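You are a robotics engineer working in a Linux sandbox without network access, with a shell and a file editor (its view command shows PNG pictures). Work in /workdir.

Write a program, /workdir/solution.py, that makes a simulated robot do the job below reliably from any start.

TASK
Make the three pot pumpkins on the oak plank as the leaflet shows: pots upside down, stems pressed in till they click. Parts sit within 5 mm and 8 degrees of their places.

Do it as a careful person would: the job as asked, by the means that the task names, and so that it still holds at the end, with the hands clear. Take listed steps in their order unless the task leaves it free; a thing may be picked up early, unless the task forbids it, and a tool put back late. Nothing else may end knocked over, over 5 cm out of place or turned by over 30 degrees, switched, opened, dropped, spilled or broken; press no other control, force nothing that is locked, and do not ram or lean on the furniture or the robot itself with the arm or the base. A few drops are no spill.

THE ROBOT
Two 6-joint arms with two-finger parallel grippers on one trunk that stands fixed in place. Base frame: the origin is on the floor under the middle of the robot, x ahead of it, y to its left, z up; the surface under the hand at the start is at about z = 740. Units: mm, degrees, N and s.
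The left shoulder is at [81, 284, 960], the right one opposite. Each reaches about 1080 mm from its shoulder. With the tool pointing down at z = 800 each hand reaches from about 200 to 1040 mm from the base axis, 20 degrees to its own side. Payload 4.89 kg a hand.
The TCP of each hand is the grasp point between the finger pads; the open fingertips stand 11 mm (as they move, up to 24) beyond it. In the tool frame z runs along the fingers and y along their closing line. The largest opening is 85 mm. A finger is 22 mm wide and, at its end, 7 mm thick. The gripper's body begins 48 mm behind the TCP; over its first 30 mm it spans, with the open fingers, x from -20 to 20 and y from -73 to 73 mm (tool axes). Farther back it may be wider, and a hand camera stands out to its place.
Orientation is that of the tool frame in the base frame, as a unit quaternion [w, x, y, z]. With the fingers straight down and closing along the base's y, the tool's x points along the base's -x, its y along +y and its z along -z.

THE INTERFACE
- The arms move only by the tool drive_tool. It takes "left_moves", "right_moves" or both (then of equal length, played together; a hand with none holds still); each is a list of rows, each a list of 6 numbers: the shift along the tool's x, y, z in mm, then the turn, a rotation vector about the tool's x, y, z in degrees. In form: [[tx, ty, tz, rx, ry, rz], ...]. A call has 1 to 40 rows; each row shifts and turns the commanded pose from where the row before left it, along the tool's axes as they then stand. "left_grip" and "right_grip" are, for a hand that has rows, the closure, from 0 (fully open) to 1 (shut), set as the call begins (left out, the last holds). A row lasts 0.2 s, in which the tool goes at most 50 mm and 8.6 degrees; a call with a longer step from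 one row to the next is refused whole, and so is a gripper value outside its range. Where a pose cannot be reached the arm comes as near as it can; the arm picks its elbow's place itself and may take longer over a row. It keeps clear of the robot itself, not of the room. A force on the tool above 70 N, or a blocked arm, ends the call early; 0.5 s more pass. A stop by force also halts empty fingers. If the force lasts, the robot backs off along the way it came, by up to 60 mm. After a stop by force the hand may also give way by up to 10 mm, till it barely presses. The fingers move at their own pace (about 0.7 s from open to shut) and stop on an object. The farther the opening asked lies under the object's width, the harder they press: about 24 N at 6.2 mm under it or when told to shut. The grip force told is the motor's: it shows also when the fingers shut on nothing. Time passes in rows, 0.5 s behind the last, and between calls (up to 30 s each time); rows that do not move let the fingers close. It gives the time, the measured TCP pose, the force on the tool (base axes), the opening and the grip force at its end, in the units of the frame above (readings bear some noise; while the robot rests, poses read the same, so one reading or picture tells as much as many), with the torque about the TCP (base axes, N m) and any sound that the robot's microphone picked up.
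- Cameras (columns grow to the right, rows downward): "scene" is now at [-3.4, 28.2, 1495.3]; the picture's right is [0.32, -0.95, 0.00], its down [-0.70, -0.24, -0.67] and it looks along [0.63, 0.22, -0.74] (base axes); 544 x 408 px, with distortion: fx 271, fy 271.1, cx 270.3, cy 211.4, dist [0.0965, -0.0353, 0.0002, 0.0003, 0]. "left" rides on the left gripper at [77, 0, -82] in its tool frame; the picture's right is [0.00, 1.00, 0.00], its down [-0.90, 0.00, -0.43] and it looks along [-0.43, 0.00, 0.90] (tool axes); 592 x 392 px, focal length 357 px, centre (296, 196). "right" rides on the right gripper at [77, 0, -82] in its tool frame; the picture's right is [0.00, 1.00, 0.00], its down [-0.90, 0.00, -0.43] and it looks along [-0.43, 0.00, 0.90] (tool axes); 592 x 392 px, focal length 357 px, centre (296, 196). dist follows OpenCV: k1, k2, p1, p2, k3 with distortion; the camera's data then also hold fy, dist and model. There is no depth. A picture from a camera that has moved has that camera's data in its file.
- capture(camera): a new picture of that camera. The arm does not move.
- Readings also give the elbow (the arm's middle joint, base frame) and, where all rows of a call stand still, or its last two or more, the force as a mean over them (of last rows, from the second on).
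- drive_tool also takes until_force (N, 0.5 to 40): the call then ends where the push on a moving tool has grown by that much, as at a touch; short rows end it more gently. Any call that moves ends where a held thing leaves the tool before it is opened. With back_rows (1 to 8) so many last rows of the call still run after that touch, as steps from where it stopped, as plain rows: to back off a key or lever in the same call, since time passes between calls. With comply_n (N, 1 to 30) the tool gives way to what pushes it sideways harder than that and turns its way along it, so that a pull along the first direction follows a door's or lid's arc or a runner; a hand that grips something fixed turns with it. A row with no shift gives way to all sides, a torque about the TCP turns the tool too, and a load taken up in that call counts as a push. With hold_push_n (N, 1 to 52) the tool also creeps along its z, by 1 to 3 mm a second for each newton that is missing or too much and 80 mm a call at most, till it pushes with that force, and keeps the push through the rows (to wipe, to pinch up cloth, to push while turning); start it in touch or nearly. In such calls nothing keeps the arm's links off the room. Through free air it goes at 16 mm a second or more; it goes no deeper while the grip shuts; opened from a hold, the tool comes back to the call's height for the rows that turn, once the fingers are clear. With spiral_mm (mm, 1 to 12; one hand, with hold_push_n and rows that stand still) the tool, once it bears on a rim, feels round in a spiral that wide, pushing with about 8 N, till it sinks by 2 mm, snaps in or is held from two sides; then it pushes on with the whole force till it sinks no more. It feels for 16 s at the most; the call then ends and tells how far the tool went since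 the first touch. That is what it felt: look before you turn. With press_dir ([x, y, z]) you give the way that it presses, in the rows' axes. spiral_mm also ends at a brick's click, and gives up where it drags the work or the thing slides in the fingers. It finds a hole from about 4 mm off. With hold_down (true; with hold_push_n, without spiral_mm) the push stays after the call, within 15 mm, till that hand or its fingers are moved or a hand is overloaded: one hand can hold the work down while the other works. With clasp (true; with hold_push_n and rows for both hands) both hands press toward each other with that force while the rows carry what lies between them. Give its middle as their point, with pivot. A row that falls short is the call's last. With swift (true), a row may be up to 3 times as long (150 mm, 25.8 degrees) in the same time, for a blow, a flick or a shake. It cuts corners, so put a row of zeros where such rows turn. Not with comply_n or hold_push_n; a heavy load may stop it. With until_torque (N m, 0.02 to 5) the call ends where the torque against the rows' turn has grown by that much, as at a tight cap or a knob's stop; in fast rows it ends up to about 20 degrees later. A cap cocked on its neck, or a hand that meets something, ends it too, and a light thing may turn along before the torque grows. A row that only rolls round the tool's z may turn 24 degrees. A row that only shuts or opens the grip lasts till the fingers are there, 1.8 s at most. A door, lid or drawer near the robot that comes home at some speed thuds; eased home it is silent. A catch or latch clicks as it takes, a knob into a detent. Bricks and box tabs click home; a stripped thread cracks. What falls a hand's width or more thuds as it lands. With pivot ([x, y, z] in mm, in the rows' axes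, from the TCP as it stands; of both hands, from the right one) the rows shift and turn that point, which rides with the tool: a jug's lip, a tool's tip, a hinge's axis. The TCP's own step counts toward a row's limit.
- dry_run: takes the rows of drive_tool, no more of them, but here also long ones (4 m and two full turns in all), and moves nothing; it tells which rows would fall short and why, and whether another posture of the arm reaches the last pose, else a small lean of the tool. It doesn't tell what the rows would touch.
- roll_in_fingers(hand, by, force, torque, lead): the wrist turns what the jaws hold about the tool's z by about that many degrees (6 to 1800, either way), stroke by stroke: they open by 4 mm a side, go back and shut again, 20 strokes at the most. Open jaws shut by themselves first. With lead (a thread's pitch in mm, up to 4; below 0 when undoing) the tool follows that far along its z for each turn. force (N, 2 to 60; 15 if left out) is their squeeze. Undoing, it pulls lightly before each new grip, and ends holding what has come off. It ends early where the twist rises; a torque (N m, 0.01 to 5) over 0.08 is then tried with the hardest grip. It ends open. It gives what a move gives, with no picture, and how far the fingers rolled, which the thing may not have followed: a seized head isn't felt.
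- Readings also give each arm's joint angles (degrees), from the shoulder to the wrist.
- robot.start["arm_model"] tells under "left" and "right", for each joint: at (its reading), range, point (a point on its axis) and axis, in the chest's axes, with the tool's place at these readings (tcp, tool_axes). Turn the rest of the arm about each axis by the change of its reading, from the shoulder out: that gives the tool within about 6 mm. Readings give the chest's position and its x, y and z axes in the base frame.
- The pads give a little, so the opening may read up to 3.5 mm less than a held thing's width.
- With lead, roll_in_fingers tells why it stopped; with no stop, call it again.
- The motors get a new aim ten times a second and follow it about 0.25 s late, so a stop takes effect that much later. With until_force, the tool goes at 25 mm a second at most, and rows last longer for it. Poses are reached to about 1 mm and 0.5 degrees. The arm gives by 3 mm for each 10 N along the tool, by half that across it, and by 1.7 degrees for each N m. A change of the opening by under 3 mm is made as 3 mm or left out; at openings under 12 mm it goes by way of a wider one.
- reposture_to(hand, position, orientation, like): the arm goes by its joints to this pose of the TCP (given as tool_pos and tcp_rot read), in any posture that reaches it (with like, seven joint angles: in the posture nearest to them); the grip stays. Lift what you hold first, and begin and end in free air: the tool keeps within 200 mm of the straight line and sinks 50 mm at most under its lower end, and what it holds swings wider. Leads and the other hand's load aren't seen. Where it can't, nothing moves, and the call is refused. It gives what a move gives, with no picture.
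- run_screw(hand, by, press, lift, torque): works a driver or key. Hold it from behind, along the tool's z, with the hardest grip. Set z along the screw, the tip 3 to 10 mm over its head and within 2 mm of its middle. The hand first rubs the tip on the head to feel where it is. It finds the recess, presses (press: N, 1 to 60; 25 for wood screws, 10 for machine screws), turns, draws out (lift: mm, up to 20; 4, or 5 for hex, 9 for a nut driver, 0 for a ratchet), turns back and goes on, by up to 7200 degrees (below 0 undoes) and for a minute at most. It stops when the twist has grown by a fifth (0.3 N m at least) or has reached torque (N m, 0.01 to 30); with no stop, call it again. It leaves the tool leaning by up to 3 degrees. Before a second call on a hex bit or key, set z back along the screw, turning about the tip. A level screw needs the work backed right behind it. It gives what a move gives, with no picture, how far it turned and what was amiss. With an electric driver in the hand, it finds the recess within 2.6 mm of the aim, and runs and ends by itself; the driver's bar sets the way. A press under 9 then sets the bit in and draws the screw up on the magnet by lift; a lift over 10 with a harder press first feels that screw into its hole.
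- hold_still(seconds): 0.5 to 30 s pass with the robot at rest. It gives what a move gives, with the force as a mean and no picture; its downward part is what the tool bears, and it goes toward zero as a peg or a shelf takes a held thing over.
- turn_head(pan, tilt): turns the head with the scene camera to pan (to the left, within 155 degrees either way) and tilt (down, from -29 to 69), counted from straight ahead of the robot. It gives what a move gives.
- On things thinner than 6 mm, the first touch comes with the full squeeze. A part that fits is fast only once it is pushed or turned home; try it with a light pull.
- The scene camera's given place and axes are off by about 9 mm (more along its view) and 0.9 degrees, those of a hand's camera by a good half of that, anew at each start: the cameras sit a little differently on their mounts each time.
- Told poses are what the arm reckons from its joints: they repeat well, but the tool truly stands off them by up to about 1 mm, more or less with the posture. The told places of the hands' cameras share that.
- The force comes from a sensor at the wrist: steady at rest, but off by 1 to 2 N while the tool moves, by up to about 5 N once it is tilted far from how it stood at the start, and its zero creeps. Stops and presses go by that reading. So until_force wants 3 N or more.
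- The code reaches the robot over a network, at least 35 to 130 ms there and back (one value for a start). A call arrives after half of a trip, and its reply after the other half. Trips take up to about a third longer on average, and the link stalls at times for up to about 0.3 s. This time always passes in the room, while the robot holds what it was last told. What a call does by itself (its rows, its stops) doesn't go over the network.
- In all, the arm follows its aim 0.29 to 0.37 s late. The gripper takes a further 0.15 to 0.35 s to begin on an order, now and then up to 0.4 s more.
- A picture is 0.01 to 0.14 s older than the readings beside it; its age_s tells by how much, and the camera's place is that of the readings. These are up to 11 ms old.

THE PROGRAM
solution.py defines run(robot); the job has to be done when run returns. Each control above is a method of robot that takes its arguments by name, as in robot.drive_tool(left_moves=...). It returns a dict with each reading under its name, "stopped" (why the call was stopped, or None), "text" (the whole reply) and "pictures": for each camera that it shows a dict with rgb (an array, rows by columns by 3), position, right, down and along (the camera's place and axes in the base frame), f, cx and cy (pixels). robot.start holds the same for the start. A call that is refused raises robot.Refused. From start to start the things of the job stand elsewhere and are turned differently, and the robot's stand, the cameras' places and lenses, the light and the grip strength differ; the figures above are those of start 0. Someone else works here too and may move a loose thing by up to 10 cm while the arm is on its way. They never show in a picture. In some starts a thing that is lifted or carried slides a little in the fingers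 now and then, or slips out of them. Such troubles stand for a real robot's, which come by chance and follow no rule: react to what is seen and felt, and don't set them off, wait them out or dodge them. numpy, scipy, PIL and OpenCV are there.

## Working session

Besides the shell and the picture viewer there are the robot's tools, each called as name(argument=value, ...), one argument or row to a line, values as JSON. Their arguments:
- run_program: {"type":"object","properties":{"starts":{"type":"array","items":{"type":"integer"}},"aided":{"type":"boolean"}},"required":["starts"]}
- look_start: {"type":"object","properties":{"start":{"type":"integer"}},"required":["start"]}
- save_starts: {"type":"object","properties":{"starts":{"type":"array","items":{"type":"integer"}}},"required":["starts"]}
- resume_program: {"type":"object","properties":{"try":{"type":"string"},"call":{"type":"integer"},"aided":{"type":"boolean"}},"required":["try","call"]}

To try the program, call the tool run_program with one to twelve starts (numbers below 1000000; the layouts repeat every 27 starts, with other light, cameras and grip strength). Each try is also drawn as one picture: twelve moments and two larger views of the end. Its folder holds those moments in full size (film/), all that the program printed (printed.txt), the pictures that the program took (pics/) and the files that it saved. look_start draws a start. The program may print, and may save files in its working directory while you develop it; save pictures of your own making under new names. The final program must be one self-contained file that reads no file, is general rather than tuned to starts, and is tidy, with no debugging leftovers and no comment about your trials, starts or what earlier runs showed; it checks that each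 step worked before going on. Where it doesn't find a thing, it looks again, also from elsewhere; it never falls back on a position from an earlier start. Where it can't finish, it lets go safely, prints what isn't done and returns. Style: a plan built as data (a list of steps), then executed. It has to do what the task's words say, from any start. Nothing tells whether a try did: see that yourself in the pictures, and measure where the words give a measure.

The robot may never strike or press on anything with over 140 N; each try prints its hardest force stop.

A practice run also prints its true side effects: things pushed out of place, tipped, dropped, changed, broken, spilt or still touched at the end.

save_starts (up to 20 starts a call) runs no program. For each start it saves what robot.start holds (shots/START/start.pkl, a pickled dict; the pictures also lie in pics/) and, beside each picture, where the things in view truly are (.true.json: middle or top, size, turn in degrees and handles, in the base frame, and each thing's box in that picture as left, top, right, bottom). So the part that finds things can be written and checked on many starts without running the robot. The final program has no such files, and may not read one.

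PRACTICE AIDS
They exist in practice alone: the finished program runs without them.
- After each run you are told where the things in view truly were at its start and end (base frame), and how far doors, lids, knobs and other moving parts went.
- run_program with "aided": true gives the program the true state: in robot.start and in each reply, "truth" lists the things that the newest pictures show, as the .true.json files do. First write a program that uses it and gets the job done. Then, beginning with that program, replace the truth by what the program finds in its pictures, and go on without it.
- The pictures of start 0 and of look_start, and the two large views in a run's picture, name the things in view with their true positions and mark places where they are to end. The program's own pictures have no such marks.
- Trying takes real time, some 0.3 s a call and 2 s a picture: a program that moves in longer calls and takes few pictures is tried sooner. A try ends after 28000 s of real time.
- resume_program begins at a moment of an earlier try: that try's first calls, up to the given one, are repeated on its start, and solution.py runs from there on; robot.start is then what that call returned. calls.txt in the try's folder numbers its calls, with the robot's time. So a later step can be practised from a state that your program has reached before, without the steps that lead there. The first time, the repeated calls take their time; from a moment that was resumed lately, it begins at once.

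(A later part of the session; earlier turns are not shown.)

```bash
cd /workdir && cat dev/p7_work.py
```

```text
# ---------------------------------------------------------------- handling

CLEAR = 0.36
HARDEST_PUSH = 33.0


class Handler:
    """Picks, carries and places single parts, checking each move by sight and touch."""

    def __init__(self, bench):
        self.bench = bench

    def confirm(self, thing, view):
        """Checks in one view that a thing is still where it was, and refines its pose.

        A doubt is not raised twice for one place: the thing has been measured there again in between.
        """
        result = self.bench.settle(thing, thing.pose, [view], 1.5, spin=1.5)
        note_fit("confirm", thing, result)  # DEV
        if result.points < 25:
            return True
        if result.edges > CLEAR and norm(result.pose[:3, 3] - thing.pose[:3, 3]) < 5:
            thing.pose = result.pose
            return True
        before, thing.doubted = thing.doubted, thing.middle
        return before is not None and norm(before - thing.middle) < 2.5

    def check_hold(self, arm, view):
        """Measures how the part sits in the fingers; gives how far it has slid.

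        The pads may have turned it a little, and it may have slid down between them.
        """
        thing, before = arm.held, arm.grip
        pinch, down = shift(z=fingertip(arm.grasp.width) - 5), unit(-view.tool[2, :3] * (1, 0, 1))
        turns = [turn(Z, 5), turn(Z, -5)] + [turn(before[:3, 2], spin) for spin in (-15, 15) if thing.kind.period]
        slides = [shift(*(far * down + aside * np.cross(Y, down))) @ turn(Y, swing)
                  for far, aside, swing in itertools.product((0, 6, 12, 19, 26), (0, -6, 6), (0, -18, 18))]

        def tried(move):
            guess = view.tool @ pinch @ move @ inv(pinch) @ before
            return self.bench.judge(thing, guess, [view], (2, 1, 2, 2.5, 6, 4), view.tool[:3, :3], 6)

        def worth(other):
            return other.edges * min(other.points / (0.7 * unmoved.points + 1), 1)

        result = unmoved = tried(np.eye(4))
        note_fit("hold", thing, result, inv(view.tool) @ result.pose @ inv(before))  # DEV
        for moves, enough, margin in ((turns, 1.8 * CLEAR, 1.1), (slides, 1.5 * CLEAR, 1.3)):
            if result.edges < enough:
                other = max(map(tried, moves), key=worth)
                result = other if worth(other) > margin * result.edges else result
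        if result is not unmoved: note_fit("hold wide", thing, result, inv(view.tool) @ result.pose @ inv(before))  # DEV
        if result.edges > CLEAR and result.points > 15:
            arm.grip = inv(view.tool) @ result.pose
        return norm(arm.grip[:3, 3] - before[:3, 3]) + 0.5 * angle(arm.grip[:3, 2], before[:3, 2])

    def withdraw(self, arm, opening):
        """Opens the fingers and takes the hand back along them."""
        arm.held = None
        arm.open(opening)
        arm.slide(arm.aim @ shift(z=-STAND_OFF), 8)

    def pick(self, thing, leg):
        """Looks at a part from close by, grips it and lifts it."""
        bench, arm, grasp = self.bench, leg.arm, leg.grasp
        relative = inv(thing.pose) @ leg.pick
        thing.failed.append(leg.pick)
        bench.travel(arm, leg.pick @ shift(z=-STAND_OFF), WIDEST)
        if not self.confirm(thing, bench.capture(arm)):
            raise Mishap(f"the {thing.name} is not where it was")
        tool = thing.pose @ relative
        arm.slide(tool @ shift(z=-STAND_OFF + 2), gap=grasp.opening)
        arm.open(grasp.opening)
        near = tool @ shift(z=-9)
        reached = (arm.drive(np.r_[straight(arm.aim, near, 9)[1:], straight(near, tool, 5)[1:]], until_force=6)
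                   or norm(arm.tool[:3, 3] - tool[:3, 3]) < 2)
        if reached:
            arm.open(0)
        if not reached or not -5 < arm.gap - grasp.width < 4:
            self.withdraw(arm, min(grasp.opening + 4, WIDEST))
            raise Mishap(f"the fingers missed the {thing.name}")
        arm.held, arm.grasp = thing, grasp._replace(width=min(arm.gap + 1, WIDEST))
        arm.grip = inv(arm.tool) @ thing.pose
        arm.grip[1, 3] = inv(relative)[1, 3]
        arm.slide(shift(z=HOVER) @ arm.aim, 6)
        if self.check_hold(arm, bench.capture(arm)) > HOVER / 2 and not isinstance(thing.shape, Sheet):
            raise Mishap(f"the {thing.name} stayed behind as the hand rose")
        thing.failed.pop()

    def drag(self, thing):
        """Draws a part that cannot be gripped where it lies into the open, under the shut fingertips."""
        arm, tool, way = plan_drag(self.bench, thing)
        self.bench.travel(arm, shift(z=HOVER) @ tool, 0)
        arm.slide(shift(z=-8) @ tool, 3, until_force=4)
        arm.slide(shift(*way) @ arm.aim, 3, hold_push_n=5)
        arm.aim = arm.tool
        arm.slide(shift(z=HOVER) @ arm.aim, 6)
        thing.pose, thing.failed = shift(*way) @ thing.pose, []

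    def hover(self, leg, support):
        """Brings the held part over its target and looks at both; gives the target, or None if the part has slid."""
        bench, arm, before = self.bench, leg.arm, support.pose
        arm.held.bound = leg.target
        bench.travel(arm, shift(z=HOVER) @ leg.place)
        view = bench.capture(arm)
        if self.check_hold(arm, view) > 4:
            return None
        if not self.confirm(support, view) and support is not bench.board:
            raise Mishap(f"the {support.name} is not where it was")
        moved = support.pose @ inv(before) @ leg.target
        return pose(moved[:3, 3], leg.target[:3, :3])

    def lower(self, arm, target, beyond, allowed, fasten=lambda arm: True):
        """Lowers the held part to its target and a little beyond, till it touches, and fastens it there.

        It may stop allowed mm short; a peg that stops higher or does not go home tries round about its hole.
        """
        thing = arm.held
        pegged = thing.shape.box[0, 2] < 0 and is_level(target, 15)
        free = max(8.0, 3 - thing.shape.box[0, 2])
        heights = np.r_[np.arange(HOVER - 5, free, -4.0), np.linspace(free, -beyond, int((free + beyond) / 1.2) + 1)]
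        for aside in [0 * Z, *2.8 * ring(6)[[0, 3, 1, 4, 2, 5] if pegged else []]]:
            tool = shift(*aside) @ target @ inv(arm.grip)
            arm.slide(shift(z=HOVER - 2) @ tool, 6)
            arm.aim = arm.tool
            arm.drive([shift(z=height) @ tool for height in heights], until_force=4.5)
            height = (arm.tool - tool)[2, 3]
            note("lowered", arm.held.name, round(height, 1), aside)  # DEV
            if height < allowed and fasten(arm):
                thing.pose = target
                return self.withdraw(arm, arm.grasp.opening)
            arm.slide(shift(z=HOVER - height) @ arm.aim, 6)
        raise Mishap(f"the {thing.name} met something on its way down")

    def push(self, arm):
        """Pushes the held stem down harder and harder till it clicks, then eases off; tells whether it clicked."""
        thing, touch, slack = arm.held, arm.tool[2, 3], (arm.aim - arm.tool)[2, 3]
        for _ in range(12):
            thing.clicked = any(sound in arm.reading["text"] for sound in ("snap", "click"))
            if thing.clicked or norm(arm.force) > HARDEST_PUSH or touch - arm.tool[2, 3] > 7:
                break
            arm.slide(shift(z=-2.5) @ arm.aim, 0.9)
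        note("pressed", thing.name, thing.clicked, arm.force, round(touch - arm.tool[2, 3], 1))  # DEV
        arm.slide(shift(z=slack - (arm.aim - arm.tool)[2, 3]) @ arm.aim, 3)
        thing.clicked |= any(sound in arm.reading["text"] for sound in ("snap", "click"))
        return thing.clicked

    def set_down(self, arm, target):
        self.lower(arm, target, 0.5 if isinstance(arm.held.shape, Sheet) else 2.0, 3.5 if is_level(target, 15) else 8.0)

    def press_home(self, arm, target):
        self.lower(arm, target, 0.0, 7.5, self.push)

    def let_go(self):
        """Lowers whatever a hand still holds till it touches, and releases it."""
        for arm in self.bench.arms:
            if thing := arm.held:
                height = apply(arm.tool @ arm.grip, thing.skin)[:, 2].min() - TABLE
                arm.slide(shift(z=-height) @ arm.aim, 3, until_force=4.5)
                thing.pose = arm.tool @ arm.grip
                self.withdraw(arm, arm.grasp.opening)

    def deliver(self, thing, goals, support, finish):
        """Takes a held part to a goal and finishes it there, or else sets it down on the board."""
        for _ in range(5):
            try:
                leg = next_leg(self.bench, thing, goals)
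                if leg is None:
                    raise Stuck(f"the {thing.name} cannot be put down from this grasp")
                last = bool(leg.last and goals)
                target = self.hover(leg, support if last else self.bench.board)
                if target is not None:
                    return (finish if last else self.set_down)(leg.arm, target)
            except (Mishap, Stuck) as trouble:
                note("mishap in hand:", trouble)  # DEV
                if not any(arm.held for arm in self.bench.arms):
                    raise
                goals = []
        self.let_go()


# ---------------------------------------------------------------- the plan

# picture: the leaflet's step; boss: counted from the plank's end with the largest one; turn: against the plank.
Step = namedtuple("Step", "picture action part boss turn", defaults=(0,))

PLAN = [
    Step(2, "set_down", "large pot", 0),
    Step(2, "set_down", "middle pot", 1),
    Step(2, "set_down", "little pot", 2),
    Step(3, "set_down", "first collar", 0),
    Step(3, "set_down", "second collar", 1),
    Step(3, "set_down", "third collar", 2),
    Step(4, "set_down", "green leaf", 0, turn=150),
    Step(4, "set_down", "yellow leaf", 1, turn=200),
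    Step(4, "set_down", "red leaf", 2, turn=165),
    Step(5, "press_home", "birch stem", 0),
    Step(5, "press_home", "cork stem", 1),
    Step(5, "press_home", "knob stem", 2),
]
ATTEMPTS = 10


def beneath(step):
    """The steps whose parts lie under a step's part, from the pot upward."""
    return [other for other in PLAN if other.boss == step.boss and other.picture < step.picture]


class Builder:
    """Carries out the steps of the plan, each till the cameras confirm it."""

    def __init__(self, robot):
        self.bench = Bench(robot)
        self.things, self.handler, self.done = self.bench.things, Handler(self.bench), set()

    def support(self, step):
        """The thing that decides where a part belongs: its pot, or for a pot the plank."""
        return next((self.things[other.part] for other in beneath(step)), self.bench.plank)

    def goal(self, step):
        T = self.bench.plank.spot(BOSS_SPOTS[step.boss]) @ shift(z=sum(KINDS[other.part].top for other in beneath(step)))
        if beneath(step):
            T[:2, 3] = self.support(step).pose[:2, 3]
        return T @ turn(Z, step.turn)

    def sits(self, step, millimetres=2.3, degrees=4.5):
        """Looks at a part afresh; tells whether it is in its place and, if it is a stem, has clicked."""
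        thing = self.things[step.part]
        self.bench.find(thing)
        off = inv(self.goal(step)) @ thing.pose
        twisted = abs(wrap(heading(off[:, 0]), thing.kind.period)) if thing.kind.period else 0
        note("sits?", step.part, off[:3, 3], round(angle(off[:3, 2], Z), 1), round(twisted, 1))  # DEV
        return (norm(off[:2, 3]) < millimetres and abs(off[2, 3]) < millimetres + 0.7
                and max(angle(off[:3, 2], Z), twisted) < degrees and (thing.clicked or step.action == "set_down"))

    def prepare(self, step):
        """Measures what a part goes on, and puts that right first if it has left its place."""
        self.bench.find(self.support(step))
        for other in beneath(step)[-1:]:
            if not self.sits(other, 2.8, 5.5):
                self.done.discard(other)
                self.carry_out(other)

    def carry_out(self, step, only_easy=False):
        """Moves a part, grasp by grasp, till it sits; with only_easy it leaves a part that is hard to get at."""
        thing, handler = self.things[step.part], self.handler
        drops = (0, 2, 4) if isinstance(thing.shape, Sheet) else (0,)
        self.prepare(step)
        if thing.pose is None or step.action == "press_home":
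            self.bench.find(thing)
        for _ in range(ATTEMPTS):
            goals = [(shift(z=drop) @ self.goal(step), 0.4 * drop) for drop in drops]
            leg = next_leg(self.bench, thing, goals)
            if only_easy and not (leg and leg.easy):
                raise Stuck(f"there is too little room round the {thing.name}")
            only_easy, doubted = False, self.support(step).doubted
            try:
                if leg is None or len(thing.failed) > 3:
                    handler.drag(thing)
                else:
                    handler.pick(thing, leg)
                    handler.deliver(thing, goals, self.support(step), getattr(handler, step.action))
            except (Mishap, Stuck) as trouble:
                note("mishap:", trouble)  # DEV
                handler.let_go()
            if self.support(step).doubted is not doubted:
                self.prepare(step)
            if self.sits(step, *((4.5, 7.5) if thing.clicked else ())):
                self.done.add(step)
                return
            if thing.clicked:
                break
        raise Stuck(f"the {thing.name} did not come to sit in its place")

    def build(self):
        """Goes through the leaflet's pictures in order; within one, a part that is hemmed in waits for the others."""
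        for _, steps in itertools.groupby(PLAN, key=lambda step: step.picture):
            steps, troubles = list(steps), {}
            for only_easy, step in itertools.product((True, False, False), steps):
                try:
                    if step not in self.done and not self.things[step.part].clicked:
                        note("STEP", step, "call", _T["calls"])  # DEV
                        self.carry_out(step, only_easy)
                except (Mishap, Stuck) as trouble:
                    note("postponed:", trouble)  # DEV
                    troubles[step] = str(trouble)
            if not self.done.issuperset(steps):
                raise Stuck("; ".join(text for step, text in troubles.items() if step not in self.done))

    def clear_hands(self):
        self.handler.let_go()
        for arm in self.bench.arms:
            try:
                if not arm.at_home:
                    self.bench.travel(arm, arm.home)
            except Stuck:
                arm.slide(shift(z=120) @ arm.aim, until_force=10)


def run(robot):
    robot = Counted(robot)  # DEV
    builder = Builder(robot)
    try:
        builder.bench.survey()
        builder.build()
    except (Stuck, Mishap, robot.Refused) as trouble:
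        print(f"Stopped: {trouble}.")
    builder.clear_hands()
    left = [step.part for step in PLAN if step not in builder.done]
    print(f"Not done: {', '.join(left)}." if left else "The three pumpkins are made.")
```

```bash
cd /workdir && cat dev/p6_plan.py
```

```text
# ------------------------------------------------------------- the planner

STAND_OFF, HOVER = 55.0, 30.0
ROOMY, TIGHT = 4.0, 0.8

# pick and place are poses of the tool; target is the part's pose at place; last tells that it is the goal;
# easy tells that the grasp is a handy one with room to spare at the pick.
Leg = namedtuple("Leg", "arm grasp pick place target last easy")


def resting_places(bench, thing):
    """Free poses on the board in which a part can wait for another grasp."""
    kind, board = thing.kind, bench.board
    poses = [board.spot(spot) @ turn(Z, spin) for spot in kind.stands for spin in range(0, kind.period or 1, 15)]
    on_side = kind.rests[-1]
    if not is_level(on_side, 15):
        up = thing.pose[2, :3]
        on_side = grounded(thing.shape, on_side @ turn(Z, heading(on_side[2]) - heading(up)))
        poses += [board.spot((x, y, BOARD_TOP)) @ turn(Z, azimuth) @ on_side
                  for x in range(-330, 10, 55 if kind.stands else 22) for y in (-35, 20) for azimuth in range(0, 360, 20)]
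    if not kind.stands:
        poses += [board.spot((x, y, BOARD_TOP)) for x in range(-330, 10, 55) for y in (-35, 20)]
    others = bench.placed(thing, board)
    return [T for T in poses if nearest(others, apply(T, thing.skin), 30.0).min() > (8 if is_level(T, 15) else 12)]


def crowding(room):
    """The cost of little room; where nothing else will do, the fingers may brush what is near."""
    return np.where(room < -2.5, np.inf, 0.5 * np.maximum(ROOMY - room, 0) + 6 * np.maximum(0.5 - room, 0))


class Planner:
    """Finds the cheapest chain of picks and places that takes a part to one of some goals.

    A node is a station (a pose of the part), an arm, a grasp and a turn of the part that makes no difference.
    All nodes are priced roughly at once; the room around the whole hand is checked when a chain uses them.
    """
    LEG_COST = 4.0

    def __init__(self, bench, thing, goals, grasps):
        self.bench, self.thing, self.grasps = bench, thing, list(grasps)
        holder = next((arm for arm in bench.arms if arm.held is thing), None)
        if holder:
            self.grasps.append(holder.grasp._replace(tool=inv(holder.grip)))
        rests = resting_places(bench, thing)
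        self.stations = np.array([thing.pose, *rests, *(T for T, _ in goals)])
        self.endings = np.r_[np.full(1 + len(rests), np.inf), [cost for _, cost in goals]]
        if not goals:
            self.endings[1:] = 0
        seen_turn = np.array([is_level(T, 15) or not thing.kind.period or not goals for T in self.stations])
        self.may_finish = np.where(seen_turn, 0, np.inf)
        spins = np.array([turn(Z, spin) for spin in range(0, 360, thing.kind.period or 15)])
        self.holds = spins @ np.array([grasp.tool for grasp in self.grasps])[:, None]
        self.corners = np.array([hand_corners(round(grasp.width), round(grasp.opening)) for grasp in self.grasps])
        self.prices, rooms = (np.array(column) for column in zip(*map(self.price, self.stations)))
        for tool in thing.failed:
            self.prices[0] += 3 * (abs(thing.pose @ self.holds - tool).max(-2) < (0.2, 0.2, 0.2, 8)).all(-1)
        self.costs = self.prices + crowding(rooms)[:, None]
        self.checked = set()
        if holder:
            node = 0, bench.arms.index(holder), len(self.grasps) - 1, 0
            self.costs[0], self.costs[node] = np.inf, 0
            self.checked.add(node)

    def price(self, station):
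        """What each node at a station costs by reach, tilt and view, and the room at the corners of its hand."""
        tools = station @ self.holds
        tilt = np.degrees(np.arccos(np.clip(-tools[..., 2, 2], -1, 1)))
        sight = np.degrees(np.arcsin(tools[..., 2, :3] @ unit(MOUNT[:3, 3])))
        upright = (tilt < 78) & (sight > -25)
        prices, rooms = np.full((len(self.bench.arms), *tilt.shape), np.inf, np.float32), np.zeros(tilt.shape, np.float32)
        passed = np.r_[tools[upright], tools[upright] @ shift(z=-STAND_OFF), shift(z=HOVER) @ tools[upright]]
        for arm, own in zip(self.bench.arms, prices):
            own[upright] = arm.strain(passed).reshape(3, -1).max(0)
        prices += (tilt / 50) ** 2 + np.maximum(1 - sight / 35, 0) ** 2
        usable = np.isfinite(prices.min(0))
        points = self.corners[usable.nonzero()[0]] @ tools[usable, :3, :3].transpose(0, 2, 1) + tools[usable, None, :3, 3]
        rooms[usable] = nearest(self.bench.placed(self.thing) + self.bench.surroundings, points, ROOMY).min(1)
        return prices, rooms

    def tool(self, node):
        station, _, grasp, spin = node
        return self.stations[station] @ self.holds[grasp, spin]

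    def room(self, node):
        """The least room of the hand while it comes to a grasp, shuts and lifts."""
        station, side, grasp, _ = node
        arm, tool, grasp = self.bench.arms[side], self.tool(node), self.grasps[grasp]
        others = self.bench.obstacles(arm, self.thing)
        every = others + [(self.thing.shape, self.stations[station])]
        backed = np.array([tool @ shift(z=-back) for back in (0, 12, 28, STAND_OFF)])
        lifted = np.array([shift(z=rise) @ tool for rise in (0, 12, HOVER)])
        coming = np.array([shift(z=rise) @ backed[-1] for rise in (0, 90)])
        least = np.inf
        for tools, gap, solids in ((lifted[:1], grasp.width, others), (backed, grasp.opening, every),
                                   (lifted[1:], grasp.width, others), (coming, WIDEST, every)):
            if least > -2.5:
                least = min(least, arm.room(tools, gap, solids).min())
        return least

    def cheapest(self, costs):
        """The cheapest chain of up to four legs, as (station, arm, grasp) at each pick and place."""
        extra = self.LEG_COST + np.array([grasp.cost for grasp in self.grasps])
        stations = np.arange(len(costs))

        def leg_from(totals):
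            picks = totals[:, None, None] + costs
            places = (picks.min(0) + extra + costs).reshape(len(costs), -1)
            sides, grasps = np.unravel_index(places.argmin(1), costs.shape[1:])
            return places.min(1), np.c_[picks.argmin(0)[sides, grasps], stations, sides, grasps]

        totals, legs, winner = np.where(stations == 0, 0, np.inf), [], (np.inf, None)
        while len(legs) < 4 and totals.min() + self.LEG_COST < winner[0]:
            ends, last = leg_from(totals + self.may_finish)
            chain = [last[(ends + self.endings).argmin()]]
            for earlier in legs[::-1]:
                chain.insert(0, earlier[chain[0][0]])
            winner = min(winner, ((ends + self.endings).min(), chain), key=lambda pair: pair[0])
            totals, earlier = leg_from(totals)
            totals[0] = np.inf
            totals[np.isfinite(self.endings)] = np.inf
            legs.append(earlier)
        return winner[1]

    def first_leg(self):
        """The first leg of the cheapest chain whose nodes have all been checked; None if there is no chain."""
        costs = self.costs.min(-1)
        while chain := self.cheapest(costs):
            nodes = [(station, side, grasp, self.costs[station, side, grasp].argmin())
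                     for pick, place, side, grasp in chain for station in (pick, place)]
            fresh = [node for node in nodes if node not in self.checked]
            if not fresh:
                note("plan", self.thing.name, len(self.grasps), len(self.checked), [(n[0], "LR"[n[1]], n[2], round(self.grasps[n[2]].cost, 1), round(float(self.costs[n]), 1), round(float(self.room(n)), 1), round(angle(self.tool(n)[:3, 2], -Z))) for n in np.array(nodes).tolist() for n in [tuple(n)]])  # DEV
                return self.leg(*nodes[:2])
            for node in fresh:
                self.checked.add(node)
                self.costs[node] = self.prices[node] + crowding(self.room(node))
                costs[node[:3]] = self.costs[node[:3]].min()
        return None

    def leg(self, pick, place):
        first, second, grasp = self.tool(pick), self.tool(place), self.grasps[pick[2]]
        return Leg(self.bench.arms[pick[1]], grasp, first, second, second @ inv(first) @ self.thing.pose,
                   self.endings[place[0]] < np.inf, grasp.cost < AWKWARD and self.room(pick) > TIGHT)


def next_leg(bench, thing, goals):
    """The first leg toward a goal, or None; awkward grasps come into question only where the handy ones lack room."""
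    held = any(arm.held is thing for arm in bench.arms)
    for dearest in (AWKWARD, np.inf):
        leg = Planner(bench, thing, goals, (grasp for grasp in thing.kind.grasps if grasp.cost < dearest)).first_leg()
        if leg and (held or leg.easy):
            break
    return leg


def plan_drag(bench, thing):
    """An arm, a pose with its shut fingertips on a part, and the shift that draws the part toward open ground."""
    others = bench.placed(thing) + bench.surroundings
    points = apply(shift(z=2.5) @ thing.pose, thing.skin)
    halo = points + 25 * unit((points - thing.middle) * (1, 1, 0))

    def hindrance(way):
        return (10 * np.mean(nearest(others, np.linspace(points, points + way, 5)) < 0)
                + np.mean(nearest(others, halo + way) < 0))

    top = shift(*thing.middle[:2], *bench.floor(thing.middle[None]))
    for way in sorted(50 * ring(16), key=hindrance)[:5]:
        for tilt, azimuth, arm in itertools.product((0, -20, 20, -40, 40), range(0, 360, 30), bench.arms):
            tool = top @ pointing(azimuth, tilt) @ shift(z=-fingertip(0))
            tools = np.array([shift(*(t * way + rise * Z)) @ tool for t in (0, 0.5, 1) for rise in (4, HOVER)])
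            if arm.strain(tools).max() < 1 and arm.room(tools, 0, bench.obstacles(arm, thing)).min() > 1:
                return arm, tool, way
    raise Stuck(f"no hand can get at the {thing.name}")
```

```bash
cd /workdir && cat dev/p2a_hand.py dev/p2b_kit.py dev/p4_arm.py
```

```text
# ---------------------------------------------------------------- the hand

MOUNT = pose((76.85, 0, -81.45), np.array([Y, unit((-0.9034, 0, -0.4288)), unit((-0.4288, 0, 0.9034))]).T)
WIDEST = 85.0
PAD_WIDTH, PAD_LENGTH = 22.0, 37.5


def fingertip(gap):
    """How far the fingertips stand beyond the TCP; they swing forward as they close."""
    return np.sqrt(57.15 ** 2 - (gap / 2 - 5.4) ** 2) - 32.4


def mirrored(*boxes):
    return [(Block((-x, low, back), (x, high, front)), (0, 0, 0))
            for x, inner, outer, back, front in boxes for low, high in ((inner, outer), (-outer, -inner))]


@lru_cache(maxsize=None)
def fingers(gap):
    """Pads, their backs, the knuckles and the links, at an opening."""
    y, tip = gap / 2, fingertip(gap)
    return Group(mirrored((11, y, y + 7.5, tip - PAD_LENGTH, tip), (8, y + 7, y + 14, tip - 40, tip - 7),
                          (19.5, y, y + 17, tip - 56, tip - 39), (14, y + 12, y + 31, tip - 62, tip - 42),
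                          (19.5, 0.5 * y, max(y + 30, 60), -100, tip - 54)))


PALM = Group([(Block((-16, -30, -62), (16, 30, -48)), (0, 0, 0)), (Block((-20, -45, -92), (20, 45, -60)), (0, 0, 0)),
              (Lathe([(0, -145), (39, -145), (39, -88), (0, -88)]), (0, 0, 0)),
              (Lathe([(0, -300), (42, -300), (42, -145), (0, -145)]), (0, 0, 0)),
              (Block((64, -21, -112), (101, 21, -76)), (0, 0, 0)), (Block((36, -6, -120), (70, 6, -92)), (0, 0, 0)),
              (Block((-53, -18, -118), (-28, 18, -78)), (0, 0, 0))])


@lru_cache(maxsize=None)
def hand_points(gap):
    """Points on the hand, and the room that each should keep: none at the pads, more farther back."""
    points = np.vstack([shape.skin(3.8 if i < 4 else 9) for i, (shape, _) in enumerate(fingers(gap).members)]
                       + [PALM.skin(14)])
    return points, np.interp(fingertip(gap) - points[:, 2], (20, 45, 100), (0, 1.5, 6))


@lru_cache(maxsize=None)
def hand_corners(width, opening):
    """The few points of the hand that are the first to touch something in a grasp."""
    def fronts(members, count):
        return [(x, y, shape.box[1, 2]) for shape, _ in members
                for x in np.linspace(*shape.box[:, 0], count) for y in shape.box[:, 1]]

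    return np.array(fronts(fingers(width).members[:2], 3) + fronts(fingers(opening).members[:2], 3)
                    + fronts(fingers(opening).members[2:8] + PALM.members[4::2], 2))


# tool: its pose in the part's frame; grasps that cost AWKWARD or more are kept for parts that lie badly.
Grasp = namedtuple("Grasp", "tool width opening cost")
AWKWARD = 5.0


def pinches(contact, closing, tilt, width, dip, cost):
    """Both ways to close along a level line through a point, with the tool tilted about that line.

    The pads reach down by dip below the point.
    """
    side = np.cross(closing, -Z)
    lean, level = np.sin(np.radians(tilt)), np.cos(np.radians(tilt))
    along, across = lean * side - level * Z, level * side + lean * Z
    inside = min(PAD_WIDTH / 2, 0.5 * dip / (abs(lean) + 1e-9))
    depth = (dip - inside * abs(lean)) / level
    tcp = contact + (depth - fingertip(width)) * along + np.sign(lean) * (PAD_WIDTH / 2 - inside) * across
    return jaws(tcp, along, closing, width, 16, cost)


def jaws(tcp, along, closing, width, slack, cost):
    """A grasp and its twin with the camera on the other side; slack is how much wider the fingers come in."""
    return [Grasp(pose(tcp, np.array([np.cross(y, along), y, along]).T), width, min(width + slack, WIDEST), cost)
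            for y in (unit(closing), -unit(closing))]


# ----------------------------------------------------------------- the kit
# A part's frame is the one in which it ends up on the plank: z points up, and
# the origin lies on its axis where it bears on what is under it.

TABLE = 740.0
BOARD_TOP, RACK_TOP, PLANK_TOP = 9.0, 31.0, 18.0
POT_SPOTS = [(-335, 0, BOARD_TOP), (-225, 0, BOARD_TOP), (-128, 0, BOARD_TOP)]
COLLAR_SPOTS = [(x, -47, 17) for x in (85, 175, 265)]
LEAF_SPOTS = [(x, 34.5, 23) for x in (85, 175, 265)]
RACK_SPOTS = [(350, y, RACK_TOP) for y in (-60, 0, 60)]
BOSS_SPOTS = [(x, 0, PLANK_TOP) for x in (-98, 12, 108)]
PEG = [(0, -18.6), (3.5, -18.6), (5.5, -15.4), (5.5, 0)]

# Saturation and hue of (log R/G, log G/B) against the white table.
COLOURS = {"card": (0.32, 65), "oak": (0.52, 50), "clay": (0.64, 41), "burlap": (0.48, 59), "green": (0.81, 103),
           "yellow": (1.05, 77), "red": (0.9, 26), "bark": (0.14, 73), "cork": (0.49, 61), "glaze": (0.55, 133),
           "beech": (0.42, 60), "walnut": (0.23, 49)}


def pedestal(radius, top, pin):
    return Lathe([(0, BOARD_TOP - top), (radius, BOARD_TOP - top), (radius, 0), (4.5, 0), (4.5, pin), (0, pin)], (2, 4))


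def boss(radius):
    return Lathe([(0, 0), (radius, 0), (radius, 3.6), (radius - 2.1, 7.2), (0, 7.2)], (1, 3))


def pleats(count, radius, z, phase):
    return radius * ring(96) + (z + 1.5 * np.cos(count * np.radians(np.arange(96) * 3.75 - phase)))[:, None] * Z


def maple():
    half = np.array([(0, -13), (7.4, -13.4), (13.2, -11.1), (19.3, -8), (25.3, -5.3), (18.4, 4.1), (22.1, 7.5),
                     (25.2, 12.3), (24.8, 15.1), (28.3, 23.8), (20, 22.2), (18, 24), (9.6, 19.9), (9.2, 27.2),
                     (7.6, 32.7), (5.2, 32.5), (0, 43.1)])
    outline = np.r_[half, half[-2:0:-1] * (-1, 1)]
    return Sheet([np.c_[outline, 0.1 + (outline / (28, 43)) ** 2 @ (1.84, 4.6)]], (7.3, 1.2), 0, 1.5)


RACK = Block((334.7, -75.5, BOARD_TOP), (365.3, 75.5, RACK_TOP), [(x, y, 6.5) for x, y, _ in RACK_SPOTS])
BOARD = Group([(Block((-390, -95, 0), (390, 95, BOARD_TOP), bevel=1.2), (0, 0, 0)), (RACK, (0, 0, 0))]
              + [(pedestal(14, spot[2], 5), spot) for spot in COLLAR_SPOTS]
              + [(pedestal(12, spot[2], 4), spot) for spot in LEAF_SPOTS])
PLANK = Group([(Block((-154.5, -52.5, 0), (154.5, 52.5, PLANK_TOP), bevel=0.2), (0, 0, 0))]
              + [(boss(radius), spot) for radius, spot in zip((35.7, 28.9, 22.1), BOSS_SPOTS)])

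# top: the height at which the next part bears; period: the turn that makes no difference, 0 for any;
# rests: how the part can lie on a flat top; colours: points on it with the hue that they show;
# stands: the board's spots that hold it upright; lookalikes: moves after which it looks much the same;
# sure: the merit of a fit above which nothing else is taken for it.
SURE = 0.31
Kind = namedtuple("Kind", "shape top period grasps rests colours stands lookalikes sure",
                  defaults=((), (np.eye(4),), SURE))


def grounded(shape, T):
    """The pose turned like T, with the shape's middle over the origin and its lowest point at z = 0."""
    points = apply(T, shape.skin(1.5))
    return shift(*-apply(T, shape.box.mean(0))[:2], -points[:, 2].min()) @ T


def lying(shape, pitch):
    return grounded(shape, turn(Y, 90 - pitch))


def pot(rim, band, shoulder, base, height, mouth, floor):
    shape = Lathe([(mouth, 0), (rim - 0.7, 0), (rim, 0.7), (rim - 0.8, band), (shoulder, band),
                   (base + 0.15, height - 0.8), (base - 0.7, height), (6.25, height), (6.25, height - 5.5),
                   (floor, height - 5.5)], (0, 3, 6, 7, 8))
    inward = unit((floor - mouth, 0, height - 5.5))
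    chord = np.sqrt((mouth + band * inward[0] / inward[2]) ** 2 - (PAD_WIDTH / 2) ** 2)
    wall = np.array([(rim - 0.8 + chord) / 2, 0, band])
    grasps = jaws(wall + (11 - fingertip(10)) * inward, inward, np.cross(Y, inward), rim - 0.8 - chord, 16, 0)
    handy = [(0.56, 20, 0), (0.64, 20, 0.7), (0.72, 20, 1.8)]
    awkward = [(0.42, 10, AWKWARD), (0.6, 10, AWKWARD), (0.85, 10, AWKWARD + 1)]
    for tilt in range(0, 190, 10):
        along = turn(Y, -tilt)[:3, :3] @ -Z
        for share, slack, cost in handy * (tilt <= 70) + awkward * (tilt <= 130):
            z = share * height
            width = 2 * np.interp(z, (band, height), (shoulder, base))
            lowest = z * Z + np.sin(np.radians(tilt)) * (12 * along + PAD_WIDTH / 2 * np.cross(along, Y))
            grasps += jaws(lowest - fingertip(width) * along, along, Y, width, slack, cost)
        if tilt >= 50 and 2 * rim < WIDEST - 5:
            grasps += jaws(band / 2 * Z + (12 - fingertip(2 * rim)) * along, along, Y, 2 * rim - 0.8, 12, AWKWARD)
    pitch = -np.degrees(np.arctan2(rim - 0.8 - base, height - 0.8 - band))
    return Kind(shape, height, 0, grasps, [shift(z=height) @ turn(X, 180), np.eye(4), lying(shape, pitch)],
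                [("clay", shape.skin(14))])


def edge_pinches(start, end, tilt, dips, cost=0.0):
    """Grasps of a flat part between two points of its edge: a deep one, a shallow one, and one that grazes the floor."""
    middle = (start + end) / 2
    return [grasp for dip, extra in zip((*dips, middle[2] + 0.6), (0, 0.6, AWKWARD + abs(tilt) / 10))
            for grasp in pinches(middle, unit(end - start), tilt, norm(end - start), dip, cost + extra)]


def collar():
    shape = Sheet([pleats(14, 26.8, 1.6, 9), pleats(12, 24.4, 5.8, 1)], (7.6, 5.5), 1.5, 5.0)
    grasps = [grasp for way in 26.8 * ring(24)[:12] for tilt in range(-50, 60, 10)
              for grasp in edge_pinches(1.6 * Z - way, 1.6 * Z + way, tilt, (6, 4))]
    return Kind(shape, 8.0, 180, grasps, [np.eye(4)], [("burlap", 17 * ring(24) + 5.5 * Z)], COLLAR_SPOTS)


def leaf(colour):
    lines = [((-28.3, 23.8, 3.3), (28.3, 23.8, 3.3), 0), ((0, -13.2, 2.4), (0, 43.1, 2.4), 1.5),
             ((-25.3, -5.3, 2), (25.3, -5.3, 2), AWKWARD)]
    lines += [((side * x, y, 2.5), (-side * 25.3, -5.3, 2.5), AWKWARD) for x, y in ((28.3, 23.8), (0, 43.1)) for side in (-1, 1)]
    grasps = [grasp for start, end, cost in lines for tilt in range(-55, 60, 5)
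              for grasp in edge_pinches(np.array(start), np.array(end), tilt, (9, 6), cost)]
    blade = np.array([(x, y, 1.5) for x, y in ((0, 12), (0, 20), (0, 28), (8, 12), (16, 17), (13, 8), (13, -2), (17, -4))])
    return Kind(maple(), 2.5, 360, grasps, [np.eye(4)], [(colour, np.r_[blade, blade * (-1, 1, 1)])],
                RACK_SPOTS + COLLAR_SPOTS)


def stem(shape, peg, colour, waist, radius, pitch, period=0):
    """waist: the height at which it is held, radius: its radius there."""
    middle, ends = shape.bent(np.array([waist * Z]))[0], shape.box[:, 2]
    grasps = []
    for way, tilt in itertools.product(ring(24 if period else 1), (0, 15, 30, 40, 50, 60, 75, 90)):
        along = np.sin(np.radians(tilt)) * way - np.cos(np.radians(tilt)) * Z
        low = np.radians(np.clip(tilt + pitch, 35, 90))
        clear = min(7, (radius - 1.8 - PAD_WIDTH / 2 * np.cos(low)) / np.sin(low))
        on_knot = 4 * (way[1] * along[2]) ** 2
        for depth, slack, cost in ((8, 16, 0), (clear, 16, 0.4), (clear, 6, 1.6), (min(clear, 2.5), 6, 3)):
            if tilt + pitch > 35 or depth == 8:
                grasps += jaws(middle + (depth - fingertip(2 * radius)) * along, along, np.cross(Z, way), 2 * radius,
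                               slack, cost + on_knot)
    for way, (depth, cost) in itertools.product(ring(12 if period else 1), ((4, 5), (0.5, 7))):
        grasps += jaws(ends.mean() * Z + (depth - fingertip(np.ptp(ends))) * way, way, Z, np.ptp(ends), 10, cost)
    spine = shape.bent(np.linspace((19 if pitch else 5) * Z, (ends[1] - 5) * Z, 3))
    body = (spine[:, None] + 0.45 * radius * ring(4)).reshape(-1, 3)
    chord = np.diff(shape.bent(ends[:, None] * Z), axis=0)[0]
    rolls = [shift(*middle) @ turn(chord, roll) @ shift(*(slip * Z - middle))
             for roll in range(0, period or 1, 30) for slip in (0, -5, 5)]
    return Kind(shape, 0, period, grasps, [lying(shape, pitch)],
                [(peg, np.linspace(-14 * Z, -5 * Z, 3)), (colour, body)], RACK_SPOTS, rolls)


TWIG = Twig(PEG + [(9.45, 0), (8.8, 13.8), (8.35, 27.6), (7.7, 41.4), (0, 41.4)], (1, 4, 7),
            [(0, 0, 0, 0, 0), (13.8, -0.2, 0, -0.06, -0.02), (27.6, 1.2, 0.1, -0.12, -0.04), (41.4, 3.85, 1.05, -0.18, -0.06)],
            (Lathe([(0, -8), (3.4, -8), (2.9, 0), (0, 0)], (2,)), shift(-8.2, 2.1, 33.3) @ turn(Z, 166) @ turn(Y, 43)))
CORK = Lathe(PEG + [(10.1, 0), (10.5, 0.5), (10.5, 35.5), (0, 35.5)], (1, 4, 6))
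KNOB = Lathe(PEG + [(10.8, 0), (10.8, 2.9), (8.9, 4.4), (6.1, 7.1), (5.7, 13.5), (9.2, 17.2), (14.8, 20.3), (15.9, 25),
                    (13.4, 28.2), (8.3, 32), (0, 34)], (1, 4))


def slab(shape, colour, top):
    (left, near, _), (right, far, _) = shape.box
    face = np.array([(x, y, top) for x in np.linspace(left + 15, right - 15, 14) for y in (near + 10, far - 10)])
    return Kind(shape, top, 360, [], [np.eye(4)], [(colour, face)], (), [shift(x) for x in (0, -12, 12)])


KINDS = {
    "board": slab(BOARD, "card", BOARD_TOP),
    "plank": slab(PLANK, "oak", PLANK_TOP),
    "large pot": pot(45.8, 18.7, 42.6, 27.8, 82, 40.2, 24),
    "middle pot": pot(38.8, 15.9, 35.4, 24, 70, 33.4, 19),
    "little pot": pot(31.8, 13, 28.4, 20.9, 58, 26.6, 16),
    **dict.fromkeys(("first collar", "second collar", "third collar"), collar()),
    "green leaf": leaf("green"),
    "yellow leaf": leaf("yellow"),
    "red leaf": leaf("red"),
    "birch stem": stem(TWIG, "beech", "bark", 19, 8.6, 0, period=360),
    "cork stem": stem(CORK, "beech", "cork", 17, 10.5, 0)._replace(sure=0.45),
    "knob stem": stem(KNOB, "walnut", "glaze", 23.5, 15.7, 12),
}

STOCK = dict(zip(list(KINDS)[2:], POT_SPOTS + COLLAR_SPOTS + LEAF_SPOTS))

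# ---------------------------------------------------------------- the arms

class Stuck(Exception):
    """Something cannot be found, reached or done."""


class Mishap(Exception):
    """Something went otherwise than planned; a fresh look and a new plan may mend it."""


def pointing(azimuth, tilt):
    """The tool pointing down, then tilted toward the azimuth; its camera is on the other side."""
    return turn(Z, azimuth) @ turn(Y, 180 - tilt)


class Arm:
    """An arm with its kinematics, its commanded pose, its camera's correction and its load."""

    def __init__(self, robot, name):
        self.robot, self.name, self.side = robot, name, 1 if name == "left" else -1
        model = robot.start["arm_model"][name]
        points, axes = np.array(model["point"]), np.array(model["axis"])
        self.base = points[0] + robot.start["chest position"]
        self.upper, self.fore = (norm(np.cross(points[b] - points[a], axes[1])) for a, b in ((1, 3), (3, 4)))
        self.offset = abs((points[6] - points[0]) @ axes[1])
        self.wrist = abs((points[6] - points[5]) @ axes[5])
        self.reach = abs((model["tcp"] - points[5]) @ axes[6])
        self.limits = np.delete(np.array(model["range"]), 2, 0)
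        self.reading = robot.start
        self.aim = self.tool
        self.home = shift(500, 560 * self.side, 1120) @ pointing(0, 0)
        self.correction = np.eye(4)
        self.cast = self.held = self.grip = self.grasp = None

    @property
    def tool(self):
        w, *vector = self.reading[self.name + "_tcp_rot"]
        return pose(self.reading[self.name + "_tool_pos"], Rotation.from_quat([*vector, w]).as_matrix())

    @property
    def gap(self):
        return float(np.clip(self.reading[self.name + "_finger_gap"], 0, WIDEST))

    @property
    def force(self):
        return np.array(self.reading[self.name + "_contact_force"])

    @property
    def at_home(self):
        return norm(self.aim[:3, 3] - self.home[:3, 3]) < 5

    def forward(self, joints):
        """Tool poses, and the elbow and the three wrist joints, for rows of joint angles."""
        q = np.radians(joints)[:, :, None]
        out = np.cos(q[:, 0]) * X - self.side * np.sin(q[:, 0]) * Y
        aside = self.side * np.cross(Z, out)
        forearm = q[:, 1] + q[:, 2]
        tilt = q[:, 3] - forearm
        ahead, down = np.cos(tilt) * out + np.sin(tilt) * Z, np.sin(tilt) * out - np.cos(tilt) * Z
        links = np.stack([self.upper * (np.sin(q[:, 1]) * out + np.cos(q[:, 1]) * Z),
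                          self.fore * (np.sin(forearm) * out + np.cos(forearm) * Z),
                          -self.offset * aside, self.wrist * ahead], 1)
        places = self.base + np.cumsum(links, 1)
        z = np.sin(q[:, 4]) * down - np.cos(q[:, 4]) * aside
        x = -np.cos(q[:, 5]) * ahead - self.side * np.sin(q[:, 5]) * np.cross(ahead, z)
        tools = np.tile(np.eye(4), (len(q), 1, 1))
        tools[:, :3] = np.stack([x, np.cross(z, x), z, places[:, 3] + self.reach * z], -1)
        return tools, places

    def inverse(self, tools):
        """Joint angles, elbow up, for tool poses; NaN out of reach."""
        x, z = tools[:, :3, 0], tools[:, :3, 2]
        wrist = tools[:, :3, 3] - self.reach * z - self.base
        with np.errstate(invalid="ignore"):
            pan = np.arctan2(wrist[:, 1], wrist[:, 0]) + self.side * np.arcsin(self.offset / norm(wrist[:, :2], axis=1))
            out = np.c_[np.cos(pan), np.sin(pan), 0 * pan]
            tilt = np.arctan2((z * out).sum(1), -z[:, 2])
            ahead = np.cos(tilt)[:, None] * out + np.sin(tilt)[:, None] * Z
            r, h = (wrist * out).sum(1) - self.wrist * np.cos(tilt), wrist[:, 2] - self.wrist * np.sin(tilt)
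            elbow = np.arccos((r * r + h * h - self.upper ** 2 - self.fore ** 2) / (2 * self.upper * self.fore))
            lift = np.arctan2(r, h) - np.arctan2(self.fore * np.sin(elbow), self.upper + self.fore * np.cos(elbow))
            yaw = np.arccos(-self.side * (z * np.cross(Z, out)).sum(1))
        roll = np.arctan2(-self.side * (x * np.cross(ahead, z)).sum(1), -(x * ahead).sum(1))
        return np.degrees(np.c_[-self.side * pan, lift, elbow, tilt + lift + elbow, yaw, roll])

    def strain(self, tools):
        """A cost for poses near the joints' ends, stretched out or with the camera at the forearm; infinite beyond."""
        joints = self.inverse(tools)
        places = self.forward(joints)[1]
        forearm, away = unit(places[:, 0] - places[:, 1]), tools[:, :3] @ (84, 0, -94, 1) - places[:, 1]
        apart = norm(away - np.maximum((away * forearm).sum(1, keepdims=True), 0) * forearm, axis=1)
        spare = np.minimum(joints - self.limits[:, 0], self.limits[:, 1] - joints) - (2, 2, 10, 2, 2, 2)
        spare[:, 4] = 62 - abs(joints[:, 4] - 90)
        spare = np.c_[spare, apart - 90]
        cost = ((1 - np.clip(spare / (6, 6, 30, 6, 6, 6, 30), 0, 1)) ** 2).sum(1) * 2
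        return np.where((spare > 0).all(1), cost, np.inf)

    def room(self, tools, gap, solids, load=None):
        """For each tool pose, how much room the arm, the hand and some points that it carries have to spare."""
        points, kept = hand_points(round(gap))
        if load is not None:
            points, kept = np.r_[points, load], np.r_[kept, np.zeros(len(load))]
        points = points @ tools[:, :3, :3].transpose(0, 2, 1) + tools[:, None, :3, 3]
        places = self.forward(self.inverse(tools))[1]
        balls = np.concatenate([places, (places[:, 1:] + places[:, :-1]) / 2], 1)
        links = nearest(solids, balls, 100.0) - (80, 68, 68, 68, 62, 55, 55)
        return np.minimum((nearest(solids, points, 20.0) - kept).min(1), links.min(1))

    def swing(self, start, end, level, straighten):
        """Close poses through which the joints turn evenly from one pose to another.

        level keeps the TCP from dipping; straighten unbends the wrist midway, so that the camera clears the forearm.
        """
        first, last = self.inverse(np.array([start, end]))
        joints = np.linspace(first, last, int(abs(last - first).max() * 2) + 8)
        if straighten and abs(last - first)[5] > 30:
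            joints[:, 4] -= 0.6 * (joints[:, 4] - 90) * np.sin(np.linspace(0, np.pi, len(joints)))
        tools = self.forward(joints)[0]
        if level:
            tools[:, 2, 3] = np.linspace(start[2, 3], end[2, 3], len(tools))
        return tools

    def drive(self, poses, gap=None, **options):
        """One row to each pose in turn; tells whether the arm got through without a stop."""
        if gap is not None:
            options[self.name + "_grip"] = float(np.clip(1 - gap / WIDEST, 0, 1))
        for first in range(0, len(poses), 40):
            way = [self.aim, *poses[first:first + 40]]
            rows = [untwist(inv(a) @ b).round(4).tolist() for a, b in zip(way, way[1:])]
            self.reading = self.robot.drive_tool(**{self.name + "_moves": rows}, **options)
            note_drive(self, way, options)  # DEV
            self.aim = way[-1]
            if self.reading["stopped"]:
                line = np.vstack([straight(a, b, 20) for a, b in zip(way, way[1:])])
                misses = norm(line[:, :3, 3] - self.tool[:3, 3], axis=1)
                self.aim = line[misses.argmin()] if "until_force" in options and misses.min() < 3 else self.tool
            if self.held and self.gap < 0.5 * self.grasp.width:
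                thing, self.held = self.held, None
                thing.fell(self.tool @ self.grip)
                raise Mishap(f"the {thing.name} slipped out of the fingers")
            if self.reading["stopped"]:
                return False
        return True

    def slide(self, target, step=20.0, **options):
        """A straight move in rows of at most step mm."""
        change = untwist(inv(self.aim) @ target)
        count = int(max(norm(change[:3]) / step, norm(change[3:]) / 5)) + 1
        return self.drive(straight(self.aim, target, count)[1:], **options)

    def open(self, gap):
        self.drive([self.aim], gap)


def paced(path, pace):
    """Picks from closely spaced poses those for rows that start and end gently; pace 1 is the fastest allowed."""
    steps = inv(path[:-1]) @ path[1:]
    turned = np.degrees(Rotation.from_matrix(steps[:, :3, :3]).magnitude())
    rows = np.r_[0, np.cumsum(np.maximum(norm(steps[:, :3, 3], axis=1) / 47, turned / 8.1) + 1e-9)] / pace
    count = int(np.ceil(rows[-1] + 1))
    speeds = np.r_[0.5, np.ones(count - 2), 0.5] if count > 2 else np.ones(count)
    at = np.interp(np.cumsum(speeds) / speeds.sum() * rows[-1], rows, np.arange(len(path)))
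    before = np.minimum(at.astype(int), len(steps) - 1)
    return np.array([path[i] @ twist(untwist(steps[i]) * (t - i)) for i, t in zip(before, at)])
```

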